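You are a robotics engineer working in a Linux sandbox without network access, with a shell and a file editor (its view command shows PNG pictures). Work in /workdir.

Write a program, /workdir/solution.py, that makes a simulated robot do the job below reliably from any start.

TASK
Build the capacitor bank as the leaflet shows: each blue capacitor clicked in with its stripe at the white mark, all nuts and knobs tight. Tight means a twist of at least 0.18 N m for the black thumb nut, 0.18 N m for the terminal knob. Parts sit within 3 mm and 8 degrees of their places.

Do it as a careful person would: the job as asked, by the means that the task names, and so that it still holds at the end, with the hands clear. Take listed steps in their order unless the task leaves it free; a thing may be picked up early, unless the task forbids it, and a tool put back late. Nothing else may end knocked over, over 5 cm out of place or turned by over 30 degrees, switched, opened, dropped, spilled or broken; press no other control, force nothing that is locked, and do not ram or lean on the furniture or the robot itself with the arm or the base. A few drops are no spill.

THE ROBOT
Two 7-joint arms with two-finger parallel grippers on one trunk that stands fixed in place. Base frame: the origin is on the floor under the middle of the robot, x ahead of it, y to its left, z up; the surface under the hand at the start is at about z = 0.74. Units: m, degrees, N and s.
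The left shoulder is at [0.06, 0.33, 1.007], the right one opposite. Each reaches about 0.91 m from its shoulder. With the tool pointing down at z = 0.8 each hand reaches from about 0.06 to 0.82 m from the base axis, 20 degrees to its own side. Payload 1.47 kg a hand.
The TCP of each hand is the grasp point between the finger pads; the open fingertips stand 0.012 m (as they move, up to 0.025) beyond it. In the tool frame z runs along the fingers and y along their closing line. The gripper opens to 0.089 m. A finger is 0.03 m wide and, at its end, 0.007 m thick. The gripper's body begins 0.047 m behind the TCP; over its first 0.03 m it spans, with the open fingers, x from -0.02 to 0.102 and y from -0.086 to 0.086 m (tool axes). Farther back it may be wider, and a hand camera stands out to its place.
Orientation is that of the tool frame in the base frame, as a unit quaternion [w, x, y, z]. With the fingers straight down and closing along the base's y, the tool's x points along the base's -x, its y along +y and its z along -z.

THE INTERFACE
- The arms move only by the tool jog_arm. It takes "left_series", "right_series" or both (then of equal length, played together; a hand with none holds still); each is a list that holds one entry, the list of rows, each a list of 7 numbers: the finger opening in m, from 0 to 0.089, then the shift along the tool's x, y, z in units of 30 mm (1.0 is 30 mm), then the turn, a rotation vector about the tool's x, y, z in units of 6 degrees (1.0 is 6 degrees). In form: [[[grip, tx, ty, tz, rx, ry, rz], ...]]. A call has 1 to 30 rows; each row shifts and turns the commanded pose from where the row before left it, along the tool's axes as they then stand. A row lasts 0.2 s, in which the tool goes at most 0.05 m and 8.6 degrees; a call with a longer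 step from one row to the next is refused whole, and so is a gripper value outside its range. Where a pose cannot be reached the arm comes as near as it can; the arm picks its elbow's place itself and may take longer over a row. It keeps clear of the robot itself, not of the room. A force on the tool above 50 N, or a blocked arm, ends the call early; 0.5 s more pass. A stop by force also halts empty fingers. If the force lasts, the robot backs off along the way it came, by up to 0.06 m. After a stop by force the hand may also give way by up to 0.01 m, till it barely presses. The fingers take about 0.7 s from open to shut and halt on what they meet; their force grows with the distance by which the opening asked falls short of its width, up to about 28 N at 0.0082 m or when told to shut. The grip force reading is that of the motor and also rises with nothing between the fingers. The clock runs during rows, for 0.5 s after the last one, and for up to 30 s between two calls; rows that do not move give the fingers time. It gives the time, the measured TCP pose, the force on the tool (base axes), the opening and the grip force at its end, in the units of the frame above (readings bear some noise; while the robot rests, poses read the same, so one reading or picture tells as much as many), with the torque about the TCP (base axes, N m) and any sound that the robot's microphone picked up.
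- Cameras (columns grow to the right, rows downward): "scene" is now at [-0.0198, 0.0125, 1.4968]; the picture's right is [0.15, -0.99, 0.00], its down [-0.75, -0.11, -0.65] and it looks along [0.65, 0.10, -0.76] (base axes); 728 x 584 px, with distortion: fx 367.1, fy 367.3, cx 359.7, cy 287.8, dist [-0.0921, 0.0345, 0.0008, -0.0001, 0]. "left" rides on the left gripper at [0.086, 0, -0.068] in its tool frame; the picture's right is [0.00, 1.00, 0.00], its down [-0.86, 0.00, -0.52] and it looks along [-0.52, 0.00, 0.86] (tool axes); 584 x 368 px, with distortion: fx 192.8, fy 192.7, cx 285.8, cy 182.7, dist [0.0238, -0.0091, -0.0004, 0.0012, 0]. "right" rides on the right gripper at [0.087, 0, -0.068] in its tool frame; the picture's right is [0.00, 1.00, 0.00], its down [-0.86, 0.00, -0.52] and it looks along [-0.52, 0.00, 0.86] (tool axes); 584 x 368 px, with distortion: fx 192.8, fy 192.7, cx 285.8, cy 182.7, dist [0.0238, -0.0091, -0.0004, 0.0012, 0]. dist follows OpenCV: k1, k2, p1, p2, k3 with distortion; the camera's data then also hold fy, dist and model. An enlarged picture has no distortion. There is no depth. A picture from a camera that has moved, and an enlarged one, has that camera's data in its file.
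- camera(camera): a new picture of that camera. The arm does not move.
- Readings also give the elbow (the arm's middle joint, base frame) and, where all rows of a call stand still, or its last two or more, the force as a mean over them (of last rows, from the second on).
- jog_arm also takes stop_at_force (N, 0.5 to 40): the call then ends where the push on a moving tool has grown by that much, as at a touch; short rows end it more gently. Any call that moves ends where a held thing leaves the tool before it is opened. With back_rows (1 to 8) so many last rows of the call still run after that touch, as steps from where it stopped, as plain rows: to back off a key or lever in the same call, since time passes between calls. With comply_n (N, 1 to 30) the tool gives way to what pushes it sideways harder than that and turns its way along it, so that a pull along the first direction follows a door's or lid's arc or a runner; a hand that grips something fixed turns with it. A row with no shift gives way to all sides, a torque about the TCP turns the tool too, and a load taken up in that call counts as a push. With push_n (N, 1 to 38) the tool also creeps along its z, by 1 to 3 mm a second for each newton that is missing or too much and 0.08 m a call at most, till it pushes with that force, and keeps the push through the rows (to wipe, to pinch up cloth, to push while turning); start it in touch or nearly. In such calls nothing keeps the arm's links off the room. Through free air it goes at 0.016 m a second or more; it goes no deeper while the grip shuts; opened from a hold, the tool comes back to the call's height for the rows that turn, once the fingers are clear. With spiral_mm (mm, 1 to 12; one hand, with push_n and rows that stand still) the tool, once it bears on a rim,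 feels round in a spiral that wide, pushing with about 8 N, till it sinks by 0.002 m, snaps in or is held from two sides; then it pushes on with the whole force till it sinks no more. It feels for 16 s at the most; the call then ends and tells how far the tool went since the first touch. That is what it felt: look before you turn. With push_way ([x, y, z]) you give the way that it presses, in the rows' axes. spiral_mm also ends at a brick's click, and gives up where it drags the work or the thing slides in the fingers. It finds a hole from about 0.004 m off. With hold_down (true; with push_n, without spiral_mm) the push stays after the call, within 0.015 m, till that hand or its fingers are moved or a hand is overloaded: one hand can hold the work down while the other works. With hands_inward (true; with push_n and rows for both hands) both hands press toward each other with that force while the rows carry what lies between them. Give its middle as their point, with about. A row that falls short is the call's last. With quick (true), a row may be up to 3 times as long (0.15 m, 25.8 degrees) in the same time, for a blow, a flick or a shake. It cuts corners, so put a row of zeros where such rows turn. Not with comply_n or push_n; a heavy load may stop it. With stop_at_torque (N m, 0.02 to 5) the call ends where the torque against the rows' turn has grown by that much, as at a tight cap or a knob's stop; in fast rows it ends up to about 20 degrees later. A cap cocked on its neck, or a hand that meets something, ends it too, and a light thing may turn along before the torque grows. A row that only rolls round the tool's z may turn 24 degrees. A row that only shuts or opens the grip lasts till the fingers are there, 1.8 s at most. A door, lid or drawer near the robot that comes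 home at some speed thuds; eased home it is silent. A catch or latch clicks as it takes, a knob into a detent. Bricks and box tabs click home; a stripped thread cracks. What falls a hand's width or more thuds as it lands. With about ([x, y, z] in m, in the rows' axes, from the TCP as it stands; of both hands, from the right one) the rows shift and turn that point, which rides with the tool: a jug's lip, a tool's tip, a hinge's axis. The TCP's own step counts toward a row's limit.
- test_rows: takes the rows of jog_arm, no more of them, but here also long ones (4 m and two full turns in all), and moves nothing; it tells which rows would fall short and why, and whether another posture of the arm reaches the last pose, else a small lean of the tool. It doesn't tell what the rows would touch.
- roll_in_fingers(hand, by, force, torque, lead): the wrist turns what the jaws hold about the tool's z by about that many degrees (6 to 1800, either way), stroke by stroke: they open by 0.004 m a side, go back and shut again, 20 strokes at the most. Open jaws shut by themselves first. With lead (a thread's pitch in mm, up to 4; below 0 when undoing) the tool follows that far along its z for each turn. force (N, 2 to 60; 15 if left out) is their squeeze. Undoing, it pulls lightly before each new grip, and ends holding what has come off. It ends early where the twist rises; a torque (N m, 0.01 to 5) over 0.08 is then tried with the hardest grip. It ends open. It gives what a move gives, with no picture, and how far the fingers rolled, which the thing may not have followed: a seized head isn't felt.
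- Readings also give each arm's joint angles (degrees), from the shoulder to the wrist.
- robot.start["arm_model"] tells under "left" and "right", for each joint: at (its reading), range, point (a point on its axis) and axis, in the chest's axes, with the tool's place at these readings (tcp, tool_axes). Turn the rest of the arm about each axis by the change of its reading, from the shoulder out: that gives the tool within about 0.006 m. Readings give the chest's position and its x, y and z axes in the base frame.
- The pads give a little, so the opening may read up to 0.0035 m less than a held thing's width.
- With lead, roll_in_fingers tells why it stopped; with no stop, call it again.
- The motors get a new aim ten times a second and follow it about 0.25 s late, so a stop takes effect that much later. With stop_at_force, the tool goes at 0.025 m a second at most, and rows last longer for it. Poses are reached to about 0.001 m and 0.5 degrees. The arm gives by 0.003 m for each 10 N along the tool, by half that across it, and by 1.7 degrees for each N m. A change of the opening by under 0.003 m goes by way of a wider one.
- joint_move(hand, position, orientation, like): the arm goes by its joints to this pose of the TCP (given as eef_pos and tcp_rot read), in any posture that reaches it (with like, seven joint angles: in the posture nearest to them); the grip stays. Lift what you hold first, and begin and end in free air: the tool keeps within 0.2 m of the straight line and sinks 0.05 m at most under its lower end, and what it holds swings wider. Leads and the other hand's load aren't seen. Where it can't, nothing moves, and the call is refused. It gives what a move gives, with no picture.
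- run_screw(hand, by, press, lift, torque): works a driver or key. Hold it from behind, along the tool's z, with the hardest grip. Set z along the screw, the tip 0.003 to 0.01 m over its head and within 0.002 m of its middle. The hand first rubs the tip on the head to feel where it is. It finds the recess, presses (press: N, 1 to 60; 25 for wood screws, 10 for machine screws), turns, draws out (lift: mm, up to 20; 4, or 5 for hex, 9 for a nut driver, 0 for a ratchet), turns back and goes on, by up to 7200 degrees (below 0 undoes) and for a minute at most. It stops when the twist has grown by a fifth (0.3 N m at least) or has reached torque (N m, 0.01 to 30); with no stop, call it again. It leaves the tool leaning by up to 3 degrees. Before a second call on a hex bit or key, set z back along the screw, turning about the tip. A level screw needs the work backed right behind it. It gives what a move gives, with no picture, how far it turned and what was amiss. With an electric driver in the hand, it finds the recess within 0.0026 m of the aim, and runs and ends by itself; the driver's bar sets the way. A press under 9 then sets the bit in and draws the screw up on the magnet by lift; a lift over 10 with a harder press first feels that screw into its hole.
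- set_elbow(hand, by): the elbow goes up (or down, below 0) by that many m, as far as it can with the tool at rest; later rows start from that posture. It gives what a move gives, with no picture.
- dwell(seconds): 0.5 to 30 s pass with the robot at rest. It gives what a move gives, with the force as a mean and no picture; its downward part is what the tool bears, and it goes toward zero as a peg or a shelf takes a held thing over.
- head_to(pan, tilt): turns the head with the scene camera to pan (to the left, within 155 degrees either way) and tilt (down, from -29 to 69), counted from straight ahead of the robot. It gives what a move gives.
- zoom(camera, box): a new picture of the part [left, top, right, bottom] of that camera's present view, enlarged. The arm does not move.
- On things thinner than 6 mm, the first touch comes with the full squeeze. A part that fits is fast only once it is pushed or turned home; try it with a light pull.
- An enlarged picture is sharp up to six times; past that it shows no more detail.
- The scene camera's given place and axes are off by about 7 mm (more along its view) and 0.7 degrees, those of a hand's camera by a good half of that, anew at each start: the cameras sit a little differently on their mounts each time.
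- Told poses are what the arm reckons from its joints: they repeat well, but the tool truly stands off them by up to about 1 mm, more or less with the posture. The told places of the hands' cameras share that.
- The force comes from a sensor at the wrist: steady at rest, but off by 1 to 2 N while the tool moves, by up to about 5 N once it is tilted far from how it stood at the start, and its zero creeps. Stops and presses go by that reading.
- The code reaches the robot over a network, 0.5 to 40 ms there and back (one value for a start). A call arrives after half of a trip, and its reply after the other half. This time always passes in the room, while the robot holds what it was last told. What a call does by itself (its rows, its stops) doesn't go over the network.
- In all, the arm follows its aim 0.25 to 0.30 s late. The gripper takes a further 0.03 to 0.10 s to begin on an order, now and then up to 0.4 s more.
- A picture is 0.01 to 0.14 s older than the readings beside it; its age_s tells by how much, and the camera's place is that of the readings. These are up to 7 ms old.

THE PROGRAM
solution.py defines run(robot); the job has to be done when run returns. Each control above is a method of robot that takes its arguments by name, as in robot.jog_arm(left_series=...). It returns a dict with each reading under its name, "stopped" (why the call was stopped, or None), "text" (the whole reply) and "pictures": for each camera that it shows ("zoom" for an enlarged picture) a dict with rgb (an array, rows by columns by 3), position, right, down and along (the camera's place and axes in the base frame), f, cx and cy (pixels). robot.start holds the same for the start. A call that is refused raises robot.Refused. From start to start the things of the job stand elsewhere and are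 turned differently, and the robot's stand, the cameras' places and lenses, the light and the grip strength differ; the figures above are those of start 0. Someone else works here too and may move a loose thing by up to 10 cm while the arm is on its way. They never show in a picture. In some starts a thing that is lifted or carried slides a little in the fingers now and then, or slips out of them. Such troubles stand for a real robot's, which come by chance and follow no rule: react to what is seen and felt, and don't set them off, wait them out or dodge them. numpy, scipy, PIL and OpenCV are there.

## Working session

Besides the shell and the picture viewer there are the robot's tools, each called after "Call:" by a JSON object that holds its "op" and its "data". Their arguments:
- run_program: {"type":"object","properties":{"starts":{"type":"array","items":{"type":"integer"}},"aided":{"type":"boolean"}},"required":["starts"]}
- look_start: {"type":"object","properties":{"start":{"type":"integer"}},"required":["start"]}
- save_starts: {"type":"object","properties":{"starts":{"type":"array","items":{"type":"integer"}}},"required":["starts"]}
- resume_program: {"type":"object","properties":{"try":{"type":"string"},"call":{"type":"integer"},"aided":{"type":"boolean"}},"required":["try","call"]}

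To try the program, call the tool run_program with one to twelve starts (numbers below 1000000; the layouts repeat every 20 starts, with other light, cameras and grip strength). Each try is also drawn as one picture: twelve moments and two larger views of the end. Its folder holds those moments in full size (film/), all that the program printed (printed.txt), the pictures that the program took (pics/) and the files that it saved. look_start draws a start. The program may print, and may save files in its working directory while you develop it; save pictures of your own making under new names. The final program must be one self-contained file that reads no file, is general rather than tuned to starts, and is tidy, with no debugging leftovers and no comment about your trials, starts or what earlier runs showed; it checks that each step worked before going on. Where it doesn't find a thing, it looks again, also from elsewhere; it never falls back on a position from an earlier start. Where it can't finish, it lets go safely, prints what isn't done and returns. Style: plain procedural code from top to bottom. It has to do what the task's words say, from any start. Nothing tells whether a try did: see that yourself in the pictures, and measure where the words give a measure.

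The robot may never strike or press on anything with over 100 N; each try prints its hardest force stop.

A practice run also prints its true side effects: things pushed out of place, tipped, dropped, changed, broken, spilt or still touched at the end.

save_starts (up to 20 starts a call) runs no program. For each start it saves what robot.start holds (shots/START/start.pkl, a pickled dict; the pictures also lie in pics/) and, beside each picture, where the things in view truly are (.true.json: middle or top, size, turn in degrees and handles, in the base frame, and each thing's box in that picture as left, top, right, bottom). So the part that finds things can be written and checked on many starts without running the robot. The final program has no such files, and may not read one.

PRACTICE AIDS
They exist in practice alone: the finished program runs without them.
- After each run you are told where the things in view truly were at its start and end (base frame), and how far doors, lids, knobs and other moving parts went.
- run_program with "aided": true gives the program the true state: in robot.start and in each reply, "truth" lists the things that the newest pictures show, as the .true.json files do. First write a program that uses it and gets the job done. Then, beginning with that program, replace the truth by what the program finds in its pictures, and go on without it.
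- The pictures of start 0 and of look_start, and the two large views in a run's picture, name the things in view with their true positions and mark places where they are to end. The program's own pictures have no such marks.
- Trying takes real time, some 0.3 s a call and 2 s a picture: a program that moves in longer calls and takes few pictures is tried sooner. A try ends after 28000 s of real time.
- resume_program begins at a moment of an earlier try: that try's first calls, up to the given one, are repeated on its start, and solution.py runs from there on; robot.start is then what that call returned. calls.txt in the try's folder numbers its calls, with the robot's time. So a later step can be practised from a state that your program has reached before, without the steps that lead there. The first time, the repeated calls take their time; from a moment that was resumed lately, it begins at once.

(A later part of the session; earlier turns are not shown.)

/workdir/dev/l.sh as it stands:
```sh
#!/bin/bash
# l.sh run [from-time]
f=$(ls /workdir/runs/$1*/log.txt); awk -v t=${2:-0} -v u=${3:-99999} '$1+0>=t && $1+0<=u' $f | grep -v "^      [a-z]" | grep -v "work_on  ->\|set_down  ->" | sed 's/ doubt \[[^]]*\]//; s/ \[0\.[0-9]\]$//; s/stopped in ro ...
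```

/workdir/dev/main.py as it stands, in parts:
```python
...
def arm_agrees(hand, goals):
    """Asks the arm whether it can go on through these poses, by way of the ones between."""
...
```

Call:
{"op": "run_program", "data": {"starts": [1,3,4], "aided": true}}

```text
start 1: the program ran to its end; ended at 720 s after 402 calls; force stops 0; side effects: none; picture: runs/025_start1/film.png
truly, at the start (base frame, m): link board middle [0.533, -0.055, 0.781], turned -96.0 degrees; hold-down strap middle [0.351, -0.132, 0.745], turned -94.0 degrees; sleeved bus bar middle [0.39, 0.205, 0.757], turned -166.0 degrees; sleeved bus bar middle [0.347, -0.358, 0.757], turned 115.0 degrees; snubber capacitor middle [0.505, -0.305, 0.757], turned -73.0 degrees; link capacitor middle [0.557, 0.109, 0.765], turned -71.0 degrees; link capacitor middle [0.582, 0.245, 0.765], turned 176.0 degrees; link capacitor middle [0.732, 0.344, 0.765], turned 60.0 degrees; link capacitor middle [0.364, 0.14, 0.765], turned -5.0 degrees; link capacitor middle [0.488, 0.186, 0.765], turned 137.0 degrees; link capacitor middle [0.415, 0.347, 0.765], turned 154.0 degrees; black thumb nut middle [0.613, -0.26, 0.748], turned -163.0 degrees; terminal knob middle [0.772, -0.317, 0.751], turned -161.0 degrees; black thumb nut middle [0.669, -0.372, 0.748], turned 48.0 degrees; terminal knob middle [0.439, -0.345, 0.751], turned -69.0 degrees; leaflet middle [0.824, -0.033, 0.873], turned -92.0 degrees
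truly, at the end (base frame, m): link board middle [0.533, -0.054, 0.781], turned -96.0 degrees; hold-down strap middle [0.56, -0.057, 0.809], turned -96.0 degrees; sleeved bus bar middle [0.39, 0.205, 0.757], turned -166.0 degrees; sleeved bus bar middle [0.347, -0.358, 0.757], turned 115.0 degrees; snubber capacitor middle [0.505, -0.305, 0.757], turned -73.0 degrees; link capacitor middle [0.584, -0.112, 0.779], turned -97.0 degrees; link capacitor middle [0.528, -0.053, 0.779], turned -96.0 degrees; link capacitor middle [0.596, -0.009, 0.779], turned -97.0 degrees; link capacitor middle [0.523, -0.105, 0.779], turned -96.0 degrees; link capacitor middle [0.59, -0.06, 0.779], turned -96.0 degrees; link capacitor middle [0.534, -0.002, 0.779], turned -95.0 degrees; black thumb nut middle [0.57, 0.035, 0.822], turned -160.0 degrees; terminal knob middle [0.772, -0.317, 0.751], turned -161.0 degrees; black thumb nut middle [0.549, -0.148, 0.828], turned 61.0 degrees; terminal knob middle [0.439, -0.345, 0.751], turned -69.0 degrees
Setback: the capacitor slipped out
Setback: the fingers did not get the capacitor
Setback: the capacitor slipped out
Setback: the nut slipped out
given up
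sim 719.5 pics 119

start 3: the program ran to its end; ended at 705 s after 475 calls; force stops 0; side effects: cb strap on the floor; picture: runs/025_start3/film.png
truly, at the start (base frame, m): link board middle [0.661, -0.002, 0.781], turned -88.0 degrees; hold-down strap middle [0.521, 0.017, 0.745], turned -88.0 degrees; sleeved bus bar middle [0.453, -0.032, 0.757], turned -80.0 degrees; sleeved bus bar middle [0.504, -0.225, 0.757], turned 146.0 degrees; snubber capacitor middle [0.698, -0.258, 0.757], turned 25.0 degrees; link capacitor middle [0.675, 0.181, 0.765], turned 171.0 degrees; link capacitor middle [0.751, 0.299, 0.765], turned -88.0 degrees; link capacitor middle [0.791, 0.389, 0.765], turned -88.0 degrees; link capacitor middle [0.535, 0.165, 0.765], turned 168.0 degrees; link capacitor middle [0.661, 0.312, 0.765], turned -172.0 degrees; link capacitor middle [0.688, 0.478, 0.765], turned -87.0 degrees; black thumb nut middle [0.624, -0.193, 0.748], turned -87.0 degrees; terminal knob middle [0.7, -0.387, 0.751], turned 77.0 degrees; black thumb nut middle [0.708, -0.168, 0.748], turned 32.0 degrees; terminal knob middle [0.69, -0.455, 0.751], turned -40.0 degrees
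truly, at the end (base frame, m): link board middle [0.619, 0.017, 0.781], turned -88.0 degrees; hold-down strap middle [0.443, 0.36, 0.005], turned 151.0 degrees; sleeved bus bar middle [0.453, -0.032, 0.757], turned -80.0 degrees; sleeved bus bar middle [0.504, -0.225, 0.757], turned 146.0 degrees; snubber capacitor middle [0.698, -0.258, 0.757], turned 25.0 degrees; link capacitor middle [0.613, 0.069, 0.779], turned -89.0 degrees; link capacitor middle [0.678, -0.033, 0.779], turned -88.0 degrees; link capacitor middle [0.676, 0.019, 0.779], turned -88.0 degrees; link capacitor middle [0.616, -0.035, 0.779], turned -89.0 degrees; link capacitor middle [0.614, 0.017, 0.779], turned -88.0 degrees; link capacitor middle [0.675, 0.071, 0.779], turned -88.0 degrees; black thumb nut middle [0.624, -0.193, 0.748], turned -87.0 degrees; terminal knob middle [0.7, -0.387, 0.751], turned 77.0 degrees; black thumb nut middle [0.708, -0.168, 0.748], turned 32.0 degrees; terminal knob middle [0.69, -0.455, 0.751], turned -40.0 degrees
Setback: the strap slipped out
Setback: the strap slipped out
Setback: the capacitor slipped out
Setback: the capacitor slipped out
Setback: no grip frees the capacitor
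Setback: no grip frees the capacitor
Setback: the capacitor slipped out
given up
sim 705.2 pics 118

start 4: the program ran to its end; ended at 1365 s after 707 calls; force stops 0; side effects: none; picture: runs/025_start4/film.png
truly, at the start (base frame, m): link board middle [0.631, 0.005, 0.781], turned -85.0 degrees; hold-down strap middle [0.463, 0.132, 0.745], turned 92.0 degrees; sleeved bus bar middle [0.635, 0.484, 0.757], turned -84.0 degrees; sleeved bus bar middle [0.714, -0.246, 0.757], turned -91.0 degrees; snubber capacitor middle [0.573, -0.246, 0.757], turned -73.0 degrees; link capacitor middle [0.696, 0.211, 0.765], turned 92.0 degrees; link capacitor middle [0.769, 0.251, 0.765], turned -159.0 degrees; link capacitor middle [0.844, 0.264, 0.765], turned -99.0 degrees; link capacitor middle [0.549, 0.196, 0.765], turned -99.0 degrees; link capacitor middle [0.709, 0.269, 0.765], turned -176.0 degrees; link capacitor middle [0.564, 0.319, 0.765], turned -67.0 degrees; black thumb nut middle [0.674, -0.165, 0.748], turned 77.0 degrees; terminal knob middle [0.608, -0.374, 0.751], turned 63.0 degrees; black thumb nut middle [0.714, -0.338, 0.748], turned 177.0 degrees; terminal knob middle [0.691, -0.389, 0.751], turned -65.0 degrees
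truly, at the end (base frame, m): link board middle [0.598, 0.05, 0.781], turned -85.0 degrees; hold-down strap middle [0.625, 0.051, 0.809], turned 95.0 degrees; sleeved bus bar middle [0.525, 0.116, 0.791], turned 95.0 degrees; sleeved bus bar middle [0.537, -0.028, 0.791], turned -85.0 degrees; snubber capacitor middle [0.531, 0.045, 0.772], turned -85.0 degrees; link capacitor middle [0.66, 0.003, 0.779], turned -85.0 degrees; link capacitor middle [0.655, 0.055, 0.779], turned -86.0 degrees; link capacitor middle [0.651, 0.106, 0.779], turned -85.0 degrees; link capacitor middle [0.598, -0.003, 0.779], turned -85.0 degrees; link capacitor middle [0.594, 0.049, 0.779], turned -85.0 degrees; link capacitor middle [0.589, 0.101, 0.779], turned -85.0 degrees; black thumb nut middle [0.616, 0.143, 0.822], turned 88.0 degrees; terminal knob middle [0.55, 0.093, 0.774], turned 157.0 degrees; black thumb nut middle [0.632, -0.04, 0.822], turned 120.0 degrees; terminal knob middle [0.691, -0.389, 0.751], turned -65.0 degrees; leaflet middle [0.909, -0.005, 0.873], turned -87.0 degrees
Setback: the capacitor slipped out
Setback: the nut does not sit right
Setback: the fingers did not get the red bar
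Setback: the red bar slipped out
Setback: the blue bar slipped out
Setback: a finger met something by the blue bar
Setback: a finger met something by the blue bar
Setback: the red knob slipped out
Setback: no grip frees the red knob
Setback: no grip frees the red knob
Setback: no grip frees the red knob
Setback: no grip frees the red knob
Setback: no grip frees the red knob
Setback: no grip frees the red knob
Setback: no grip frees the red knob
Setback: no grip frees the red knob
given up
sim 1365.0 pics 204
```

```bash
cd /workdir/dev; ./l.sh 025_start1 100 | grep -v "home_in\|joint_move\|sight_board\|measure_held" | cut -c1-190 | head -120
```

```text
  103.5 # 14    jog F14 at (584.3,-112.9,50.7|-96.5,180) F=[-3.8, 2.7, 8.5] w=34.7  {'heard': 'snap'}
  103.5 # 14 put_in left (52,58,14|0,0) -> None under 14.7
  107.1 # 16 measure_seated left capacitor(584.3,-113.5,14|-96.4,0) -> [0.4, -0.24, 0.93, 0.16, -0.25, -0.0] best 0.57
  107.1 # 16 > work_on capacitor (52,-4,14|0,0)
  110.5 # 18 inspect left capacitor(363.8,139,0|-5.9,0) -3.24 -> True  TRUTH d=[-0.2, -1.1, 0.1] dyaw=-0.9 tilt=0 share 0.60
  115.3 # 18    jog F5 at (363,139.7,36.5|-5.8,179.8) F=[0.1, 0, 0.1] w=48.6 
  116.5 # 18 take left capacitor(363.8,139,0|-5.9,0) (0,0,36.3|0,180) 35 14 -> None w=34.7
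  122.6 # 20 INJECTED DROP capacitor at (522.8,-105.6,63.3|-97.3,179.2) over board True
  122.6 # 20 SETBACK the capacitor slipped out
  124.6 # 20 > search_bench False
  138.4 # 21 discover 1 
  143.5 # 22 discover 2 capacitor(519.3,-106,15|-120.3,4.5) TRUTH d=[-0.8, 0.5, -0.1] dyaw=-24.3 tilt=0
  143.5 # 22 search_bench  -> None
  143.5 # 22 > work_on capacitor (52,-4,14|0,0)
  157.3 # 26 measure_anyhow right capacitor(521.8,-108,16.2|-104.1,4) view -> True colour 0.77
  157.3 # 26 inspect right capacitor(521.8,-108,16.2|-104.1,4) None -> True  TRUTH d=[0, -0.3, 1.2] dyaw=-8.1 tilt=0 share 0.37
  166.5 # 26    jog F5 at (522.4,-105.4,52|75.6,176) F=[0.2, 0.3, 0.2] w=43.0 
  168.0 # 26 take right capacitor(521.8,-108,16.2|-104.1,4) (0,0,36.3|180,180) 35 8 -> None w=34.3
  172.6 # 28    jog F14 at (522.4,-105.2,58|75.4,177.2) F=[-1.5, -2.8, 1.2] w=34.3 touch
  174.4 # 29    jog_arm {'push_n': 18} at (522.4,-105.8,50.5|75.3,177) F=[-8.8, -6.5, 18.7] w=34.3  {'heard': 'snap'}
  174.4 # 29 put_in right (52,-4,14|0,0) -> None under 12.6
  178.8 # 31 measure_seated right capacitor(522.7,-105.4,14|-96.5,0) -> [-0.52, -0.13, 0.41, -0.05, 0.49, 0.0] best 0.64
  178.8 # 31 > work_on capacitor (0,58,14|0,0)
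  182.5 # 33 inspect right capacitor(487.6,186.2,-0|136.8,0) -29.77 -> True  TRUTH d=[-0.3, 0.2, 0.0] dyaw=-0.2 tilt=0 share 0.68
  188.4 # 33    jog F5 at (487.5,186.7,36.4|-43.3,179.7) F=[0.1, 0, 0.0] w=48.6 
  189.5 # 33 take right capacitor(487.6,186.2,-0|136.8,0) (0,0,36.3|180,180) 35 14 -> None w=34.7
  196.4 # 35    jog F14 at (589.8,-61.9,50.2|83.4,179.9) F=[-3.2, -2.4, 10.3] w=34.7  {'heard': 'snap'}
  196.4 # 35 put_in right (0,58,14|0,0) -> None under 13.8
  199.9 # 37 measure_seated right capacitor(589.8,-60.2,14|-96.5,0) -> [-0.27, 0.15, -0.13, -0.12, 0.43, 0.0] best 0.72
  199.9 # 37 > work_on capacitor (0,-4,14|0,0)
  210.6 # 39 inspect left capacitor(582.3,243.3,0|175,0) -7.48 -> True  TRUTH d=[0.3, -1.6, 0.1] dyaw=-1.0 tilt=0 share 0.58
  215.4 # 39    jog F5 at (582.6,243.3,35.9|-5,179.9) F=[0.3, 0.3, -0.3] w=48.6 
  217.9 # 39 SETBACK the fingers did not get the capacitor
  218.9 # 39 > search_bench False
  220.1 # 40 discover 1 capacitor(661,231.4,0|162.3,0) TRUTH d=[1.1, -1.6, 0.0] dyaw=5.3 tilt=0
  220.1 # 40 search_bench  -> None
  220.1 # 40 > work_on capacitor (0,-4,14|0,0)
  221.2 # 42 inspect left capacitor(660.2,231.7,0|156.6,0) None -> True  TRUTH d=[0.3, -1.2, 0.1] dyaw=-0.4 tilt=0 share 0.65
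  221.2 # 42 > shift capacitor(660.2,231.7,0|156.6,0) (0,-4,14|0,0)
  221.2 # 42 arm_agrees left [(657.5,232.9,90.3|-23.4,180),(657.5,232.9,30.3|-23.4,180),(650,225,90.3|-20,180),(650,225,30.3|-20,180)] -> True 
  226.3 # 42    jog F5 at (657.4,233,30.7|-23.5,179.9) F=[0.2, 0.1, -0.2] w=50.8 
  228.0 # 42 take left capacitor(660.2,231.7,0|156.6,0) (3,0,30.3|180,180) 35 16 -> None w=34.7
  228.0 # 42 > set_down left (650,225,30.3|-20,180)
  231.7 # 42    jog F2.5 at (649.5,225.3,30.5|-20.1,179.9) F=[0.5, 0, 0.1] w=34.7 touch
  234.7 # 42 shift  -> None 
  234.7 # 42 > work_on capacitor (0,-4,14|0,0)
  235.9 # 44 inspect left capacitor(652.1,223.6,-0|160,0) -20.05 -> True  TRUTH d=[0.2, -1.4, 0.0] dyaw=0.0 tilt=0 share 0.57
  241.7 # 44    jog F5 at (652.6,223.6,36.7|-20.1,179.9) F=[0.1, 0.3, 0.0] w=48.6 
  243.4 # 44 take left capacitor(652.1,223.6,-0|160,0) (0,0,36.3|180,180) 35 14 -> None w=34.7
  250.3 # 46    jog F14 at (528.3,-54.5,50.5|83.4,179.7) F=[-3.1, 4, 10.0] w=34.7  {'heard': 'snap'}
  250.3 # 46 put_in left (0,-4,14|0,0) -> None under 13.9
  254.0 # 48 measure_seated left capacitor(528.4,-55.8,14|-96.5,0) -> [-0.04, -0.17, 0.21, 0.19, 0.45, 0.0] best 0.69
  254.0 # 48 > work_on capacitor (-52,58,14|0,0)
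  257.7 # 50 inspect left capacitor(732.7,342.4,-0|59.8,0) 60.41 -> True  TRUTH d=[0.7, -1.7, 0.0] dyaw=-0.2 tilt=0 share 0.61
  264.9 # 50    jog F5 at (732.8,341.8,36.9|59.9,179.7) F=[0.2, 0.5, -0.4] w=48.6 
  266.1 # 50 take left capacitor(732.7,342.4,-0|59.8,0) (0,0,36.3|0,180) 35 14 -> None w=34.7
  276.8 # 52    jog F14 at (596.3,-9.2,51.3|-96.7,179.8) F=[-2.7, 0.9, -0.8] w=34.7 touch {'heard': 'snap'}
  276.8 # 52 put_in left (-52,58,14|0,0) -> None under 14.5
  281.1 # 54 measure_seated left capacitor(596.2,-10.1,14|-96.4,0) -> [1.29, -0.12, 1.59, 0.21, -0.8, -0.0] best 0.65
  281.1 # 54 > work_on capacitor (-52,-4,14|0,0)
  284.2 # 56 inspect left capacitor(415.3,345.7,0|153.6,0) -9.33 -> True  TRUTH d=[0.3, -1.2, 0.1] dyaw=-0.4 tilt=0 share 0.74
  288.7 # 56    jog F5 at (415.2,345.9,36.1|-26.7,179.8) F=[0.3, 0.5, -0.7] w=48.6 
  289.6 # 56 take left capacitor(415.3,345.7,0|153.6,0) (0,0,36.3|180,180) 35 14 -> None w=34.7
  295.8 # 58 INJECTED DROP capacitor at (534.3,-2.9,63.2|82.3,179.7) over board True
  295.8 # 58 SETBACK the capacitor slipped out
  297.6 # 58 > search_bench False
  298.7 # 59 discover 1 
  303.8 # 60 discover 2 capacitor(530.2,-4.9,16.3|-91.6,5.5) TRUTH d=[-1.5, -2.4, 1.3] dyaw=-0.6 tilt=0
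  303.8 # 60 search_bench  -> None
  303.8 # 60 > work_on capacitor (-52,-4,14|0,0)
  317.4 # 64 measure_anyhow left capacitor(535.5,-3.3,16.1|-89.7,1.3) view -> True colour 0.69
  317.4 # 64 inspect left capacitor(535.5,-3.3,16.1|-89.7,1.3) 268.26 -> True  TRUTH d=[0.9, -1.5, 1.1] dyaw=1.3 tilt=0 share 0.50
  324.0 # 64    jog F5 at (534.1,-3.6,52.3|-89.5,178.8) F=[0.5, 0.5, -0.3] w=43.0 
  325.2 # 64 take left capacitor(535.5,-3.3,16.1|-89.7,1.3) (0,0,36.3|0,180) 35 8 -> None w=35.3
  329.7 # 66    jog F14 at (534.4,-3.4,51.5|-93.4,179.7) F=[0.1, 0.6, -0.1] w=34.7 touch {'heard': 'snap'}
  329.7 # 66 put_in left (-52,-4,14|0,0) -> None under 14.6
  333.6 # 68 measure_seated left capacitor(534.8,-3.2,14|-96.6,0) -> [1.24, -0.07, 1.71, 0.37, -0.79, 1.0] best 0.66
  333.6 # 68 > work_on strap (0,27,64|0,0)
  335.6 # 70 inspect left strap(350.8,-133.6,0|-93.6,0) 266.50 -> True  TRUTH d=[-0.2, -1.6, 0.0] dyaw=0.4 tilt=0 share 0.62
  339.2 # 70    jog F5 at (350.5,-133.5,25.9|-93.9,179.8) F=[-0.1, 0.6, -0.4] w=53.6 
  340.1 # 70 take left strap(350.8,-133.6,0|-93.6,0) (0,0,25.9|0,180) 40 14 -> None w=39.9
  346.1 # 72    jog F5 at (560.2,-58.9,90.3|-96.3,179.8) F=[-1.4, 0.8, 0.9] w=39.9 touch
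  346.1 # 72 put_in left (0,27,64|0,0) -> None under 64.5
  350.1 # 74 measure_seated left strap(559.7,-58.4,64|-96.3,0) -> [-0.01, 0.46, 2.44, 0.14, -0.84, -0.19] best 0.79
  350.1 # 74 > work_on nut (-92,27,74|0,0)
  362.4 # 76 inspect right nut(612.4,-259.5,0|140.8,0) 1.04 -> True  TRUTH d=[-0.6, 0.5, 0.0] dyaw=-56.2 tilt=0 share 0.73
  366.5 # 76    jog F5 at (612.3,-259.7,26.8|0.9,179.8) F=[0.8, 0.3, 0.2] w=39.9 
  367.4 # 76 take right nut(612.4,-259.5,0|140.8,0) (0,0,26.9|-140,180) 26 14 -> None w=25.2
  372.5 # 78    jog F3 at (568.6,33.7,106.4|33.6,179.8) F=[1, 0.5, 0.3] w=25.2 touch
  372.5 # 78 put_in right (-92,27,79.6|-90,0) -> None under 80.1
  434.4 # 78    roll_in_fingers {'by': 1800} at (570.1,33.8,104.3|-127,179.3) F=[0.8, 0.4, 0.5] w=38.1  {'fingers rolled': 1060, 'strokes': 7}
  434.4 # 79 measure_seated right nut(569.3,34.9,74|173.5,0) -> [-0.42, -0.09, 3.38, -0.08, -0.06, 0.0] best 0.76
  495.3 # 79    roll_in_fingers {'by': 1800} at (569.8,34.3,103.7|-136.9,179.4) F=[0.8, 0.1, 0.4] w=38.5  {'fingers rolled': 910, 'strokes': 6}
  495.3 # 80 measure_seated right nut(569.3,34.9,74|173.5,0) -> [-0.17, -0.36, 1.33, 0.04, 0.05, 0.0] best 0.83
  531.0 # 80    roll_in_fingers {'by': 1800} at (569.3,34.4,103.2|64.3,179.8) F=[0.4, 0.5, 0.4] w=38.5 the twist at the wrist rose to the torque asked for {'fingers rolled': 206, 'strokes': 
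  534.1 # 82 measure_seated right nut(569.3,35.1,74|173.5,0) -> [-0.39, -0.05, 0.88, -0.11, -0, -0.0] best 0.73
  534.1 # 82 > work_on nut (92,27,74|0,0)
  536.9 # 84 inspect right nut(668.7,-371.7,0|35.8,0) -9.09 -> True  TRUTH d=[-0.3, 0.3, 0.0] dyaw=-12.2 tilt=0 share 0.69
  541.0 # 84    jog F5 at (668.7,-371.2,27.3|-4.2,179.8) F=[0.5, 0.3, 0.4] w=39.5 
  541.9 # 84 take right nut(668.7,-371.7,0|35.8,0) (0,0,26.9|-40,180) 26 14 -> None w=25.5
  546.1 # 86 INJECTED DROP nut at (548,-148.2,112.7|13.7,179.6) over board True
  546.1 # 86 SETBACK the nut slipped out
  547.7 # 86 > search_bench False
  548.9 # 87 discover 1 nut(491.2,-181.3,0|35.3,0) TRUTH d=[-57.8, -33.3, -80.0] dyaw=-25.7 tilt=0
  548.9 # 87 search_bench  -> None
  548.9 # 87 > work_on nut (92,27,74|0,0)
  551.1 # 88 recheck lost nut(491.2,-181.3,0|35.3,0)
  551.1 # 88 discover 1 nut(493.9,-271.1,2.3|-47.3,19.9) TRUTH d=[-57, -125.1, -78.2] dyaw=-108.3 tilt=0
  551.1 # 88 inspect right nut(491.2,-181.3,0|35.3,0) None -> False  TRUTH d=[-57.8, -33.3, -80.0] dyaw=-25.7 tilt=0 share 0.64
  551.1 # 88 > work_on nut (92,27,74|0,0)
  562.6 # 92 measure_anyhow right nut(494.5,-293.7,12.4|-141.8,84.4) view -> False colour 0.04
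  562.6 # 92 inspect right nut(494.5,-293.7,12.4|-141.8,84.4) None -> False  TRUTH d=[-47, -142.9, -74.8] dyaw=157.2 tilt=0 share 0.75
  562.6 # 92 > search_bench False
  570.0 # 93 discover 1 nut(618.9,-167.1,0|174.4,0) TRUTH d=[69.9, -19.1, -80.0] dyaw=113.4 tilt=0
  570.0 # 93 survey  -> None {} [1.0]
  570.0 # 93 search_bench  -> None {} [1.0]
  570.0 # 93 > work_on nut (92,27,74|0,0)
  577.0 # 94 recheck lost nut(618.9,-167.1,0|174.4,0)
  577.0 # 94 discover 1 nut(496.8,-280.5,20.1|49.3,152) TRUTH d=[-52.4, -136.2, -74.9] dyaw=-11.7 tilt=0
  577.0 # 94 inspect right nut(618.9,-167.1,0|174.4,0) None -> False  TRUTH d=[69.9, -19.1, -80.0] dyaw=113.4 tilt=0 share 0.63
```

```bash
cd /workdir/dev; cat > k.sh <<'EOF'
#!/bin/bash
# k.sh run [from] [to]: key lines only
./l.sh "$@" | grep -v "home_in\|joint_move\|sight_board\|measure_held\|jog F5 .* w=[0-9.]* $\|search_bench  ->\|shift  ->\|go_back_to  ->\|> search_bench\|roll_in_fingers.*{'fing\|arm_agrees.*True\|discover [0-9] $" | cut -c1-175
EOF
chmod +x k.sh; ./k.sh 025_start3 290 | head -70
```

```text
  295.6 # 41    jog F14 at (678,-33,50.4|91.8,179.9) F=[-5, -2.5, 8.5] w=34.9  {'heard': 'snap'}
  295.6 # 41 put_in right (52,58,14|0,0) -> None under 14.1
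  299.2 # 43 measure_seated right capacitor(678,-31.8,14|-88.3,0) -> [-0.64, 0.22, 0.81, -0.14, 0.69, -0.0] best 0.72
  299.2 # 43 > work_on capacitor (0,-4,14|0,0)
  314.3 # 45 inspect left capacitor(660.1,312,0|-172.4,0) 7.46 -> True  TRUTH d=[-0.9, 0, 0.1] dyaw=-0.4 tilt=0 share 0.68
  321.2 # 45 take left capacitor(660.1,312,0|-172.4,0) (0,0,36.3|180,180) 35 14 -> None w=34.9
  327.0 # 47    jog F14 at (614.7,16.2,51.2|90.6,179.8) F=[-4.3, 2.5, 8.3] w=34.9  {'heard': 'snap'}
  327.0 # 47 put_in left (0,-4,14|0,0) -> None under 14.5
  331.3 # 49 measure_seated left capacitor(614.5,16.6,14|-88.4,0) -> [-0.46, -0.06, 0.79, 0.06, 0.69, -0.0] best 0.68
  331.3 # 49 > work_on capacitor (0,58,14|0,0)
  334.6 # 51 inspect left capacitor(790.6,388.1,0|-87.5,0) None -> True  TRUTH d=[-0.5, -0.9, 0.1] dyaw=0.5 tilt=0 share 0.59
  334.6 # 51 > shift capacitor(790.6,388.1,0|-87.5,0) (0,58,14|0,0)
  345.6 # 51 take left capacitor(790.6,388.1,0|-87.5,0) (-0,7.8,31.8|90,170) 35 16 -> None w=34.9
  345.6 # 51 > set_down left (750,350,31.8|0,170)
  348.8 # 51    jog F2.5 at (749.9,350.2,32.2|0.1,170.2) F=[0.9, -0.4, 0.6] w=34.9 touch
  351.8 # 51 > work_on capacitor (0,58,14|0,0)
  356.0 # 53 inspect left capacitor(741.3,350.6,0|-91.1,0) -89.89 -> True  TRUTH d=[-0.7, 0.6, 0.1] dyaw=-0.1 tilt=0 share 0.55
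  364.2 # 53 take left capacitor(741.3,350.6,0|-91.1,0) (0,0,36.3|0,180) 35 14 -> None w=34.9
  371.4 # 55    jog F14 at (676.9,19.2,51|-88.5,179.7) F=[-4.8, 2.3, 8.7] w=34.9  {'heard': 'snap'}
  371.4 # 55 put_in left (0,58,14|0,0) -> None under 14.6
  374.9 # 57 measure_seated left capacitor(675.7,19,14|-88.3,0) -> [0.96, -0.13, 1.5, 0.41, -0.84, -0.0] best 0.63
  374.9 # 57 > work_on capacitor (-52,58,14|0,0)
  378.7 # 59 inspect left capacitor(686.6,478.2,0|-86.6,0) -88.22 -> True  TRUTH d=[-1.4, 0.2, 0.1] dyaw=0.4 tilt=0 share 0.54
  387.5 # 59 take left capacitor(686.6,478.2,0|-86.6,0) (0,0,36.3|0,180) 35 14 -> None w=34.9
  391.5 # 59 INJECTED DROP capacitor at (676,113.3,126.8|-88.2,180) over board True
  391.5 # 59 SETBACK the capacitor slipped out
  396.1 # 60 discover 1 capacitor(861.9,156.9,21.8|3.5,94.1) TRUTH d=[-1.8, -2.1, 1.9] dyaw=9.5 tilt=90
  396.1 # 60 > work_on capacitor (-52,-4,14|0,0)
  405.5 # 64 measure_anyhow left capacitor(859.2,109.1,20.9|176.1,93.7) view -> True colour 0.85
  405.5 # 64 inspect left capacitor(859.2,109.1,20.9|176.1,93.7) None -> True  TRUTH d=[-1.8, -0.1, 1.2] dyaw=-177.9 tilt=90 share 0.60
  405.5 # 64 > shift capacitor(859.2,109.1,20.9|176.1,93.7) (-52,-4,14|0,0)
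  405.5 # 64 SETBACK no grip frees the capacitor
  405.5 # 64 > work_on capacitor (-52,-4,14|0,0)
  414.9 # 68 measure_anyhow left capacitor(860,109.2,17.9|174.3,90.2) view -> True colour 0.88
  414.9 # 68 inspect left capacitor(860,109.2,17.9|174.3,90.2) None -> True  TRUTH d=[-1.4, 0.1, -0.2] dyaw=-179.7 tilt=90 share 0.65
  414.9 # 68 > shift capacitor(860,109.2,17.9|174.3,90.2) (-52,-4,14|0,0)
  414.9 # 68 SETBACK no grip frees the capacitor
  414.9 # 68 > work_on capacitor (-52,-4,14|0,0)
  423.5 # 72 measure_anyhow left capacitor(865,159.6,23.4|-166.8,97) view -> True colour 0.89
  423.5 # 72 inspect left capacitor(865,159.6,23.4|-166.8,97) None -> True  TRUTH d=[-1.1, 0.8, 2.3] dyaw=-160.8 tilt=90 share 0.58
  423.5 # 72 > shift capacitor(865,159.6,23.4|-166.8,97) (-52,-4,14|0,0)
  433.7 # 72 take left capacitor(865,159.6,23.4|-166.8,97) (20.6,3.4,2|9.4,80) 35 16 -> None w=34.0
  433.7 # 72 > set_down left (675,275,38.2|0,170)
  437.5 # 72 INJECTED DROP capacitor at (675.2,275.5,59.2|0.3,169.8) over board False
  437.5 # 72 SETBACK the capacitor slipped out
  445.5 # 73 discover 1 capacitor(681,259.3,20.5|-27.7,93.5) TRUTH d=[-0.5, 1.4, 0.9] dyaw=-103.7 tilt=90
  445.5 # 73 survey  -> None {} [1.1]
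  445.5 # 73 > work_on capacitor (-52,58,14|0,0)
  465.7 # 77 measure_anyhow left capacitor(681.1,258.9,19.2|76.2,90.6) view -> True colour 0.85
  465.7 # 77 inspect left capacitor(681.1,258.9,19.2|76.2,90.6) None -> True  TRUTH d=[-0.6, 0, 0.9] dyaw=0.2 tilt=90 share 0.67
  465.7 # 77 > shift capacitor(681.1,258.9,19.2|76.2,90.6) (-52,58,14|0,0)
  473.0 # 77 take left capacitor(681.1,258.9,19.2|76.2,90.6) (4.1,11.6,27|-109.3,90) 35 16 -> None w=34.9
  473.0 # 77 > set_down left (625,275,29.7|0,180)
  476.9 # 77    jog F2.5 at (625.6,274.8,31.4|-0.2,179.8) F=[0.1, -0.1, 0.1] w=34.9 touch
  479.8 # 77 > work_on capacitor (-52,58,14|0,0)
  493.6 # 81 measure_anyhow left capacitor(598.6,271.7,18.6|91,89.3) view -> True colour 0.86
  493.6 # 81 inspect left capacitor(598.6,271.7,18.6|91,89.3) None -> True  TRUTH d=[-0.3, 0.1, 0.9] dyaw=1.0 tilt=90 share 0.63
  493.6 # 81 > shift capacitor(598.6,271.7,18.6|91,89.3) (-52,58,14|0,0)
  502.5 # 81 take left capacitor(598.6,271.7,18.6|91,89.3) (4.8,11.9,38.4|-112,120) 35 16 -> None w=34.4
  502.5 # 81 > set_down left (650,275,38.4|0,120)
  508.4 # 81    jog F2.5 at (650.3,274.7,38.4|0.5,120) F=[0, -0.9, 0.5] w=34.4 touch
  511.1 # 81 > work_on capacitor (-52,58,14|0,0)
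  518.8 # 83 inspect left capacitor(665,274.9,0|123.8,0) 112.11 -> True  TRUTH d=[0, -0.1, 0.1] dyaw=-0.2 tilt=0 share 0.67
  529.5 # 83 take left capacitor(665,274.9,0|123.8,0) (0,0,36.3|180,180) 35 14 -> None w=34.9
  538.5 # 85    jog F14 at (675,71.9,50.2|91.9,179.7) F=[-3.3, 0.9, 8.9] w=34.9  {'heard': 'snap'}
  538.5 # 85 put_in left (-52,58,14|0,0) -> None under 14.4
  543.0 # 87 measure_seated left capacitor(674.4,70.8,14|-88.4,0) -> [-0.23, 0.23, 0.55, -0.24, 0.65, 0.0] best 0.71
  543.0 # 87 > work_on capacitor (-52,-4,14|0,0)
  565.7 # 91 measure_anyhow right capacitor(576,-374.8,17.1|82.6,88.8) view -> True colour 0.88
  565.7 # 91 inspect right capacitor(576,-374.8,17.1|82.6,88.8) None -> True  TRUTH d=[-0, 0.5, -0.4] dyaw=-6.4 tilt=90 share 0.65
```

```bash
cd /workdir/dev; ./k.sh 025_start4 380 | grep -v "measure_seated.*\[" | head -75
```

```text
  380.2 # 66 measure_anyhow left capacitor(734.2,246.9,0.5|-88.8,1.7) view -> True colour 0.82
  380.2 # 66 inspect left capacitor(734.2,246.9,0.5|-88.8,1.7) -89.99 -> True  TRUTH d=[-1.1, 0, 0.6] dyaw=2.2 tilt=0 share 0.40
  393.7 # 66 take left capacitor(734.2,246.9,0.5|-88.8,1.7) (0,0,36.3|0,180) 35 14 -> None w=34.7
  399.6 # 68    jog F14 at (654.2,100.4,51.6|-83.4,179.7) F=[-6.2, 2.5, 11.6] w=34.7  {'heard': 'snap'}
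  399.6 # 68 put_in left (-52,58,14|0,0) -> None under 15.6
  403.6 # 70 > work_on strap (0,27,64|0,0)
  406.5 # 72 inspect left strap(462.5,132.6,0|92.2,0) -87.85 -> True  TRUTH d=[-0.5, 0.6, 0.0] dyaw=0.2 tilt=0 share 0.56
  411.3 # 72 take left strap(462.5,132.6,0|92.2,0) (0,0,25.9|180,180) 40 14 -> None w=40.0
  415.9 # 74    jog F5 at (628,45.1,109.2|-85.4,179.6) F=[0.3, -0.5, -0.9] w=40.0 touch
  420.2 # 77    jog F5 at (628,46.2,91|-85.5,179.9) F=[0.2, -0.5, 0.6] w=40.0 touch
  420.2 # 77 put_in left (0,27,64|180,0) -> None under 65.4
  423.9 # 79 > work_on nut (-92,27,74|0,0)
  438.0 # 81 inspect right nut(674.8,-165.4,0|122.6,0) None -> True  TRUTH d=[0.8, -0.4, 0.0] dyaw=45.6 tilt=0 share 0.62
  438.0 # 81 > shift nut(674.8,-165.4,0|122.6,0) (-92,27,74|0,0)
  446.0 # 81 take right nut(674.8,-165.4,0|122.6,0) (-1.6,-5.8,28.9|-105,180) 26 16 -> None w=25.9
  446.0 # 81 > set_down right (500,-150,28.9|20,180)
  449.7 # 81    jog F2.5 at (499.8,-149.4,28.5|19.9,179.8) F=[-0.2, 0, 0.4] w=25.9 touch
  452.6 # 81 > work_on nut (-92,27,74|0,0)
  467.4 # 83 inspect left nut(492.5,-149.3,0|112.8,0) -55.17 -> True  TRUTH d=[-1.5, 1.7, 0.0] dyaw=33.8 tilt=0 share 0.73
  472.4 # 83 take left nut(492.5,-149.3,0|112.8,0) (0,0,26.9|180,180) 26 14 -> None w=25.9
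  478.2 # 85    jog F3 at (620.8,139.1,108.9|-25.5,180) F=[0.1, -0.1, 1.2] w=25.9 touch
  481.0 # 88    jog F3 at (618.7,138.6,106|-25.7,179.9) F=[0.4, -0.4, 1.0] w=25.6 touch
  498.2 # 89    jog_arm {'push_n': 8, 'spiral_mm': 3} at (616.4,143.9,104.3|-25.5,179.4) F=[2.8, 1.2, 8.7] w=25.3  {'the left tool went since the first touch': [-0.0026, 0.005
  498.2 # 89 put_in left (-92,27,79.6|-120,0) -> None under 80.0
  661.4 # 93 > work_on nut (92,27,74|0,0)
  673.3 # 95 inspect right nut(715,-338.4,0|11.7,0) -16.88 -> True  TRUTH d=[1, -0.4, 0.0] dyaw=-165.3 tilt=0 share 0.63
  679.5 # 95 take right nut(715,-338.4,0|11.7,0) (0,0,26.9|0,180) 26 14 -> None w=25.3
  685.0 # 97    jog F3 at (632.7,-40.6,107.2|34.9,179.6) F=[2.1, 1, -2.7] w=25.3 touch
  685.0 # 97 put_in right (92,27,79.6|120,0) -> None under 79.6
  704.9 # 97    roll_in_fingers {'by': 1800} at (634.8,-47.5,116.6|34.7,178.7) F=[0, -0.2, 0.4] w=0.0 the grip shut on nothing {'heard': 'thud', 'fingers rolled': 180, 'stroke
  707.4 # 99 measure_seated right nut(633.8,-40.1,74|34.8,0) -> None best 0.09
  711.6 #101 measure_seated right nut(633.5,-40.2,74|34.8,0) -> None best 0.05
  714.7 #103 measure_seated right nut(633.6,-39.7,74|34.8,0) -> None best 0.10
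  714.7 #103 SETBACK the nut does not sit right
  714.7 #103 > work_on nut (92,27,74|0,0)
  727.7 #107 measure_anyhow right nut(636.5,-17.5,41.2|119.2,79.8) view -> False colour 0.03
  727.7 #107 inspect right nut(636.5,-17.5,41.2|119.2,79.8) 34.85 -> False  TRUTH d=[13.1, 88.8, 34.6] dyaw=-114.8 tilt=0 share 0.58
  737.5 #108 discover 1 nut(626.9,-113.8,0|-134.9,0) TRUTH d=[1.9, 0.2, -0.0] dyaw=-8.9 tilt=0
  737.5 #108 survey  -> None {} [1.2]
  737.5 #108 > work_on nut (92,27,74|0,0)
  744.9 #110 inspect right nut(626,-114.8,0|-127.1,0) -54.88 -> True  TRUTH d=[1, -0.8, 0.0] dyaw=-1.1 tilt=0 share 0.58
  750.1 #110 take right nut(626,-114.8,0|-127.1,0) (0,0,26.9|80,180) 26 14 -> None w=25.3
  754.8 #112    jog F3 at (633.5,-40.5,107.1|-35.2,179.7) F=[1.8, 1.1, -2.4] w=25.3 touch
  754.8 #112 put_in right (92,27,79.6|-30,0) -> None under 80.1
  924.6 #116 > work_on red bar (-43,-67,34|180,0)
  936.2 #118 inspect left red bar(631,512.7,0|-84.1,0) 93.53 -> True  TRUTH d=[-0.9, -0.6, 0.0] dyaw=-0.1 tilt=0 share 0.62
  943.5 #118 SETBACK the fingers did not get the red bar
  948.5 #119 discover 1 red bar(664.1,486.7,0|-64.5,0) TRUTH d=[-1.2, 1.1, -0.0] dyaw=0.5 tilt=0
  948.5 #119 > work_on red bar (-43,-67,34|180,0)
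  968.0 #123 measure_anyhow left red bar(664.8,486.4,0|-65.2,0) view -> True colour 0.77
  968.0 #123 inspect left red bar(664.8,486.4,0|-65.2,0) 115.47 -> True  TRUTH d=[-0.8, 0.7, 0.0] dyaw=-0.2 tilt=0 share 0.54
  977.1 #123 take left red bar(664.8,486.4,0|-65.2,0) (55,0,26.6|180,180) 21 14 -> None w=20.8
  979.5 #123 INJECTED DROP red bar at (584.2,361.2,48|60.9,179.7) over board False
  979.5 #123 SETBACK the red bar slipped out
  985.2 #124 discover 1 red bar(629.5,425.7,0|-124.3,0) TRUTH d=[-1.1, 1.3, -0.0] dyaw=0.7 tilt=0
  985.2 #124 > work_on red bar (-43,-67,34|180,0)
  987.5 #126 inspect left red bar(629.7,424.1,0|-125.5,0) 55.75 -> True  TRUTH d=[-1.4, 0.1, 0.0] dyaw=-0.5 tilt=0 share 0.69
  993.7 #126 take left red bar(629.7,424.1,0|-125.5,0) (55,0,26.6|180,180) 21 14 -> None w=20.8
 1002.6 #128    jog F5 at (522.5,142.2,60.7|-85.1,179.4) F=[-0.8, -0.1, 1.1] w=20.8 touch
 1002.6 #128 put_in left (-43,-67,34|180,0) -> None under 35.5
 1010.2 #132 > work_on blue bar (43,-67,34|0,0)
 1024.3 #134 inspect right blue bar(716.4,-217,0|-90.7,0) 89.49 -> True  TRUTH d=[2, -0.5, 0.0] dyaw=0.3 tilt=0 share 0.60
 1030.2 #134 take right blue bar(716.4,-217,0|-90.7,0) (55,0,26.6|180,180) 21 14 -> None w=21.1
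 1032.7 #134 INJECTED DROP blue bar at (537.3,-53.1,95.5|94.8,179.9) over board True
 1032.7 #134 SETBACK the blue bar slipped out
 1041.7 #136 discover 2 blue bar(575.8,-35.4,21.5|-95.1,17.1) TRUTH d=[2.1, 0.5, -0.6] dyaw=-1.1 tilt=20
 1041.7 #136 > work_on blue bar (43,-67,34|0,0)
 1054.5 #140 measure_anyhow right blue bar(575.3,-35.7,26.4|-94.5,21.9) view -> True colour 0.84
 1054.5 #140 inspect right blue bar(575.3,-35.7,26.4|-94.5,21.9) None -> True  TRUTH d=[1.9, -0.4, 1.3] dyaw=-0.5 tilt=20 share 0.58
 1054.5 #140 > shift blue bar(575.3,-35.7,26.4|-94.5,21.9) (43,-67,34|0,0)
 1060.3 #140    jog F5 at (581.2,-111.5,60|-2.9,158.1) F=[0.8, -0.5, 0.7] w=20.3 touch
 1060.3 #140 SETBACK a finger met something by the blue bar
 1062.4 #140 > work_on blue bar (43,-67,34|0,0)
 1075.2 #144 measure_anyhow right blue bar(573.6,-34.5,24|-91.7,20) view -> True colour 0.74
 1075.2 #144 inspect right blue bar(573.6,-34.5,24|-91.7,20) None -> True  TRUTH d=[-0.1, 0, -0.0] dyaw=2.3 tilt=20 share 0.67
```

```bash
cd /workdir/dev; grep "calibrate\|get_bearings" ../runs/025_start4/log.txt ../runs/024_start4/log.txt | cut -c1-260; ./l.sh 025_start4 390 500 | grep "sight_board\|measure_held\|jog\|home_in\|measure_seated" | cut -c1-175; ./l.sh 025_start4 673 756 | grep "sight_board\|measure_held\|jog\|home_in" | cut -c1-175
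```

```text
../runs/025_start4/log.txt:   67.5 #  9 calibrate  -> None {'left': [0.25, 1.45, -17.98, 0.0, -0.28, 0.17], 'right': [1.51, -2.35, 1.7, -0.24, 0.14, 0.22]}(630.6,5.9,0.0|-85.2,0.0) TRUTH d=[-0.4, 0.9, 0.2] dyaw=-0.2 tilt=0 [1.5]
../runs/025_start4/log.txt:   77.5 # 10 get_bearings  -> None [-1.63, 1.45, -2.42, 0.13, 0.28, 0.38]
../runs/024_start4/log.txt:   68.5 #  9 calibrate  -> None {'left': [0.01, 1.4, -17.7, -0.01, -0.21, 0.25], 'right': [2.04, -2.83, 1.61, -0.33, 0.05, 0.22]}(630.5,5.7,0.0|-85.3,0.0) TRUTH d=[-0.5, 0.7, 0.2] dyaw=-0.3 tilt=0 [3.1]
../runs/024_start4/log.txt:   79.0 # 10 get_bearings  -> None [-2.05, 2.48, -2.25, 0.18, 0.31, 0.45]
  392.2 # 66    jog F5 at (735,246.7,37.3|-88.9,178.3) F=[0.4, -0.1, 0.4] w=48.8 
  396.5 # 67 measure_held left -> True [0.7, 0.7, 36, 0, 0.3, 2.0]best 0.72 TRUTH d=[-1.4, 0.8, 1.7] dyaw=-0.5 tilt=1
  396.5 # 68 sight_board view -> True (600.4,44.7,0|-85.4,0)share 0.70
  398.3 # 68    home_in off [-0.46, -0.12] miss [-0.26, 0.08, -0.18]
  399.6 # 68    jog F14 at (654.2,100.4,51.6|-83.4,179.7) F=[-6.2, 2.5, 11.6] w=34.7  {'heard': 'snap'}
  403.6 # 69 sight_board view -> True (600.5,44.5,0|-85.4,0)share 0.61
  403.6 # 70 measure_seated left capacitor(654.2,101,14|-85.4,0) -> [1.04, 0.05, 2.55, 0.12, -1.07, 1.0] best 0.64
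  406.5 # 71 sight_board view False -> True (601.2,44.3,0|-85.4,0)share 0.62
  410.4 # 72    jog F5 at (462.7,132.8,27.5|-87.7,179.9) F=[-1.1, 0.2, 3.2] w=53.6 
  413.6 # 73 measure_held left -> True [-0.3, -0.2, 25.5, 0.3, -0.1, -180.0]best 0.72 TRUTH d=[-0.2, 0.5, 1.2] dyaw=-0.4 tilt=0
  413.6 # 74 sight_board view -> True (600.2,44,0|-85.5,0)share 0.64
  414.7 # 74    home_in off [0, 0.0] miss [0.06, 0.06, 0.12]
  415.9 # 74    jog F5 at (628,45.1,109.2|-85.4,179.6) F=[0.3, -0.5, -0.9] w=40.0 touch
  415.9 # 75 measure_held left -> True [-0.3, -0, 25.7, -0.2, 0.1, 180.0]best 0.79 TRUTH d=[0.1, 0.3, 1.5] dyaw=-0.4 tilt=0
  416.7 # 76 measure_held left -> True [-0.1, -0.2, 25.6, 0, -0.2, -180.0]best 0.79 TRUTH d=[-0.3, 0.6, 0.8] dyaw=-0.4 tilt=0
  416.7 # 77 sight_board view -> True (600.2,44.3,0|-85.5,0)share 0.71
  418.3 # 77    home_in off [0.32, -0.71] miss [0.62, -0.51, 0.34]
  420.2 # 77    jog F5 at (628,46.2,91|-85.5,179.9) F=[0.2, -0.5, 0.6] w=40.0 touch
  423.9 # 78 sight_board view -> True (600.4,44.2,0|-85.5,0)share 0.54
  423.9 # 79 measure_seated left strap(627.3,46.3,64|94.5,0) -> [0.27, -0.41, 2.39, -0.01, 0.71, 0.15] best 0.72
  438.0 # 80 sight_board view False -> True (602.6,44.4,0|-85.5,0)share 0.58
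  444.8 # 81    jog F5 at (680.3,-163.4,28.8|17.8,179.8) F=[-0.1, 0.1, 0.1] w=41.6 
  449.7 # 81    jog F2.5 at (499.8,-149.4,28.5|19.9,179.8) F=[-0.2, 0, 0.4] w=25.9 touch
  467.4 # 82 sight_board view False -> True (601.3,45.6,0|-85.4,0)share 0.66
  471.2 # 83    jog F5 at (492.3,-149,27.1|-67.4,179.9) F=[0.4, -0.2, 0.5] w=40.0 
  475.3 # 84 measure_held left -> True [0.4, 0.7, 25.4, -0.3, 0, 179.9]best 0.86 TRUTH d=[-0.9, 1.3, 1.2] dyaw=34.6 tilt=2
  475.3 # 85 sight_board view -> True (600.9,45.5,0|-85.4,0)share 0.71
  477.1 # 85    home_in off [0.44, 0.69] miss [-0.76, -0.51, -0.04]
  478.2 # 85    jog F3 at (620.8,139.1,108.9|-25.5,180) F=[0.1, -0.1, 1.2] w=25.9 touch
  478.2 # 86 measure_held left -> True [0.5, 0.8, 25.2, -0, 0.1, 179.9]best 0.82 TRUTH d=[-1.4, 0.6, 1.7] dyaw=34.6 tilt=2
  479.0 # 87 measure_held left -> True [0.5, 0.5, 24.9, 0, 0.1, 179.9]best 0.88 TRUTH d=[-1, 0.8, 1.3] dyaw=34.6 tilt=2
  479.0 # 88 sight_board view -> True (600.2,44.9,0|-85.5,0)share 0.74
  479.9 # 88    home_in off [0, 0.0] miss [0, 0.14, -0.25]
  481.0 # 88    jog F3 at (618.7,138.6,106|-25.7,179.9) F=[0.4, -0.4, 1.0] w=25.6 touch
  481.0 # 89 measure_held left -> True [0.4, 0.5, 24.4, -0.3, 0.1, 179.9]best 0.83 TRUTH d=[-1.6, 0.8, 1.6] dyaw=35.5 tilt=0
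  498.2 # 89    jog_arm {'push_n': 8, 'spiral_mm': 3} at (616.4,143.9,104.3|-25.5,179.4) F=[2.8, 1.2, 8.7] w=25.3  {'the left tool went since the first touch': [-0.0026, 0.005
  673.3 # 94 sight_board view False -> False (597.8,49.5,0|-84.9,0)share 0.55
  678.3 # 95    jog F5 at (714.6,-338.1,27.4|11.4,179.7) F=[-0.2, 0.2, 0.6] w=40.0 
  682.2 # 96 measure_held right -> True [-0.6, 0.7, 27.6, -0.1, -0, 0.1]best 0.84 TRUTH d=[1.4, -0.4, -0.5] dyaw=-164.9 tilt=0
  682.2 # 97 sight_board view -> True (598.5,49.1,0|-85.2,0)share 0.49
  683.9 # 97    home_in off [0.5, -0.05] miss [-0.2, 0.15, 0.29]
  685.0 # 97    jog F3 at (632.7,-40.6,107.2|34.9,179.6) F=[2.1, 1, -2.7] w=25.3 touch
  707.4 # 98 sight_board view -> True (599.1,49.2,0|-85.2,0)share 0.60
  711.6 #100 sight_board view -> True (599,49.3,0|-85.2,0)share 0.65
  714.7 #102 sight_board view -> True (598.9,49.7,0|-85.2,0)share 0.56
  716.1 #104 sight_board view False -> True (599,49.7,0|-85.1,0)share 0.58
  744.9 #109 sight_board view False -> True (598.9,49.2,0|-85,0)share 0.64
  749.2 #110    jog F5 at (625.7,-114.8,27.5|-47.3,179.9) F=[0, -0.1, 0.5] w=39.7 
  751.9 #111 measure_held right -> True [-0, -0.5, 27, -0.1, -0, 79.9]best 0.80 TRUTH d=[0.6, -0.3, 0.3] dyaw=-0.9 tilt=0
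  751.9 #112 sight_board view -> True (599,48.7,0|-85.1,0)share 0.51
  753.7 #112    home_in off [0.56, 0.2] miss [-0.14, 0.1, -0.01]
  754.8 #112    jog F3 at (633.5,-40.5,107.1|-35.2,179.7) F=[1.8, 1.1, -2.4] w=25.3 touch
```

```bash
cd /workdir/runs/025_start4; ls; grep -n "roll_in" calls.txt | cut -c1-300; grep -h "roll_in" log.txt | cut -c1-330; ls pics | head -3; ls pics | wc -l
```

```text
calls.txt
film
film.png
log.txt
pics
printed.txt
solution.py
views.pkl
340:340 561.8 s roll_in_fingers
344:344 623.6 s roll_in_fingers
348:348 658.2 s roll_in_fingers
371:371 704.9 s roll_in_fingers
412:412 815.9 s roll_in_fingers
415:415 876.6 s roll_in_fingers
419:419 921.4 s roll_in_fingers
  561.8 # 89    roll_in_fingers {'by': 1800} at (616.8,143.4,103.0|154.9,179.7) F=[0.3, -0.2, 0.7] w=38.1  {'fingers rolled': 1080.0, 'strokes': 7}
  623.6 # 90    roll_in_fingers {'by': 1800} at (616.4,143.4,100.4|154.5,179.4) F=[0.2, 0.0, 0.6] w=38.1  {'fingers rolled': 900.0, 'strokes': 6}
  658.2 # 91    roll_in_fingers {'by': 1800} at (616.1,143.7,100.9|-47.0,179.7) F=[0.1, 0.4, 0.4] w=38.4 the twist at the wrist rose to the torque asked for {'fingers rolled': 183.0, 'strokes': 4}
  704.9 # 97    roll_in_fingers {'by': 1800} at (634.8,-47.5,116.6|34.7,178.7) F=[0.0, -0.2, 0.4] w=0.0 the grip shut on nothing {'heard': 'thud', 'fingers rolled': 180.0, 'strokes': 2}
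  815.9 #112    roll_in_fingers {'by': 1800} at (633.0,-40.1,109.1|-135.6,179.4) F=[-0.1, 0.2, -0.1] w=38.4  {'fingers rolled': 1000.0, 'strokes': 7}
  876.6 #113    roll_in_fingers {'by': 1800} at (632.9,-39.7,102.3|-145.3,179.3) F=[0.0, -0.1, 0.4] w=38.1  {'fingers rolled': 910.0, 'strokes': 6}
  921.4 #114    roll_in_fingers {'by': 1800} at (632.7,-40.1,101.7|14.6,179.4) F=[-0.1, -0.4, 0.2] w=38.1 the twist at the wrist rose to the torque asked for {'fingers rolled': 363.0, 'strokes': 5}
000_left.json
000_left.png
000_right.json
426
```

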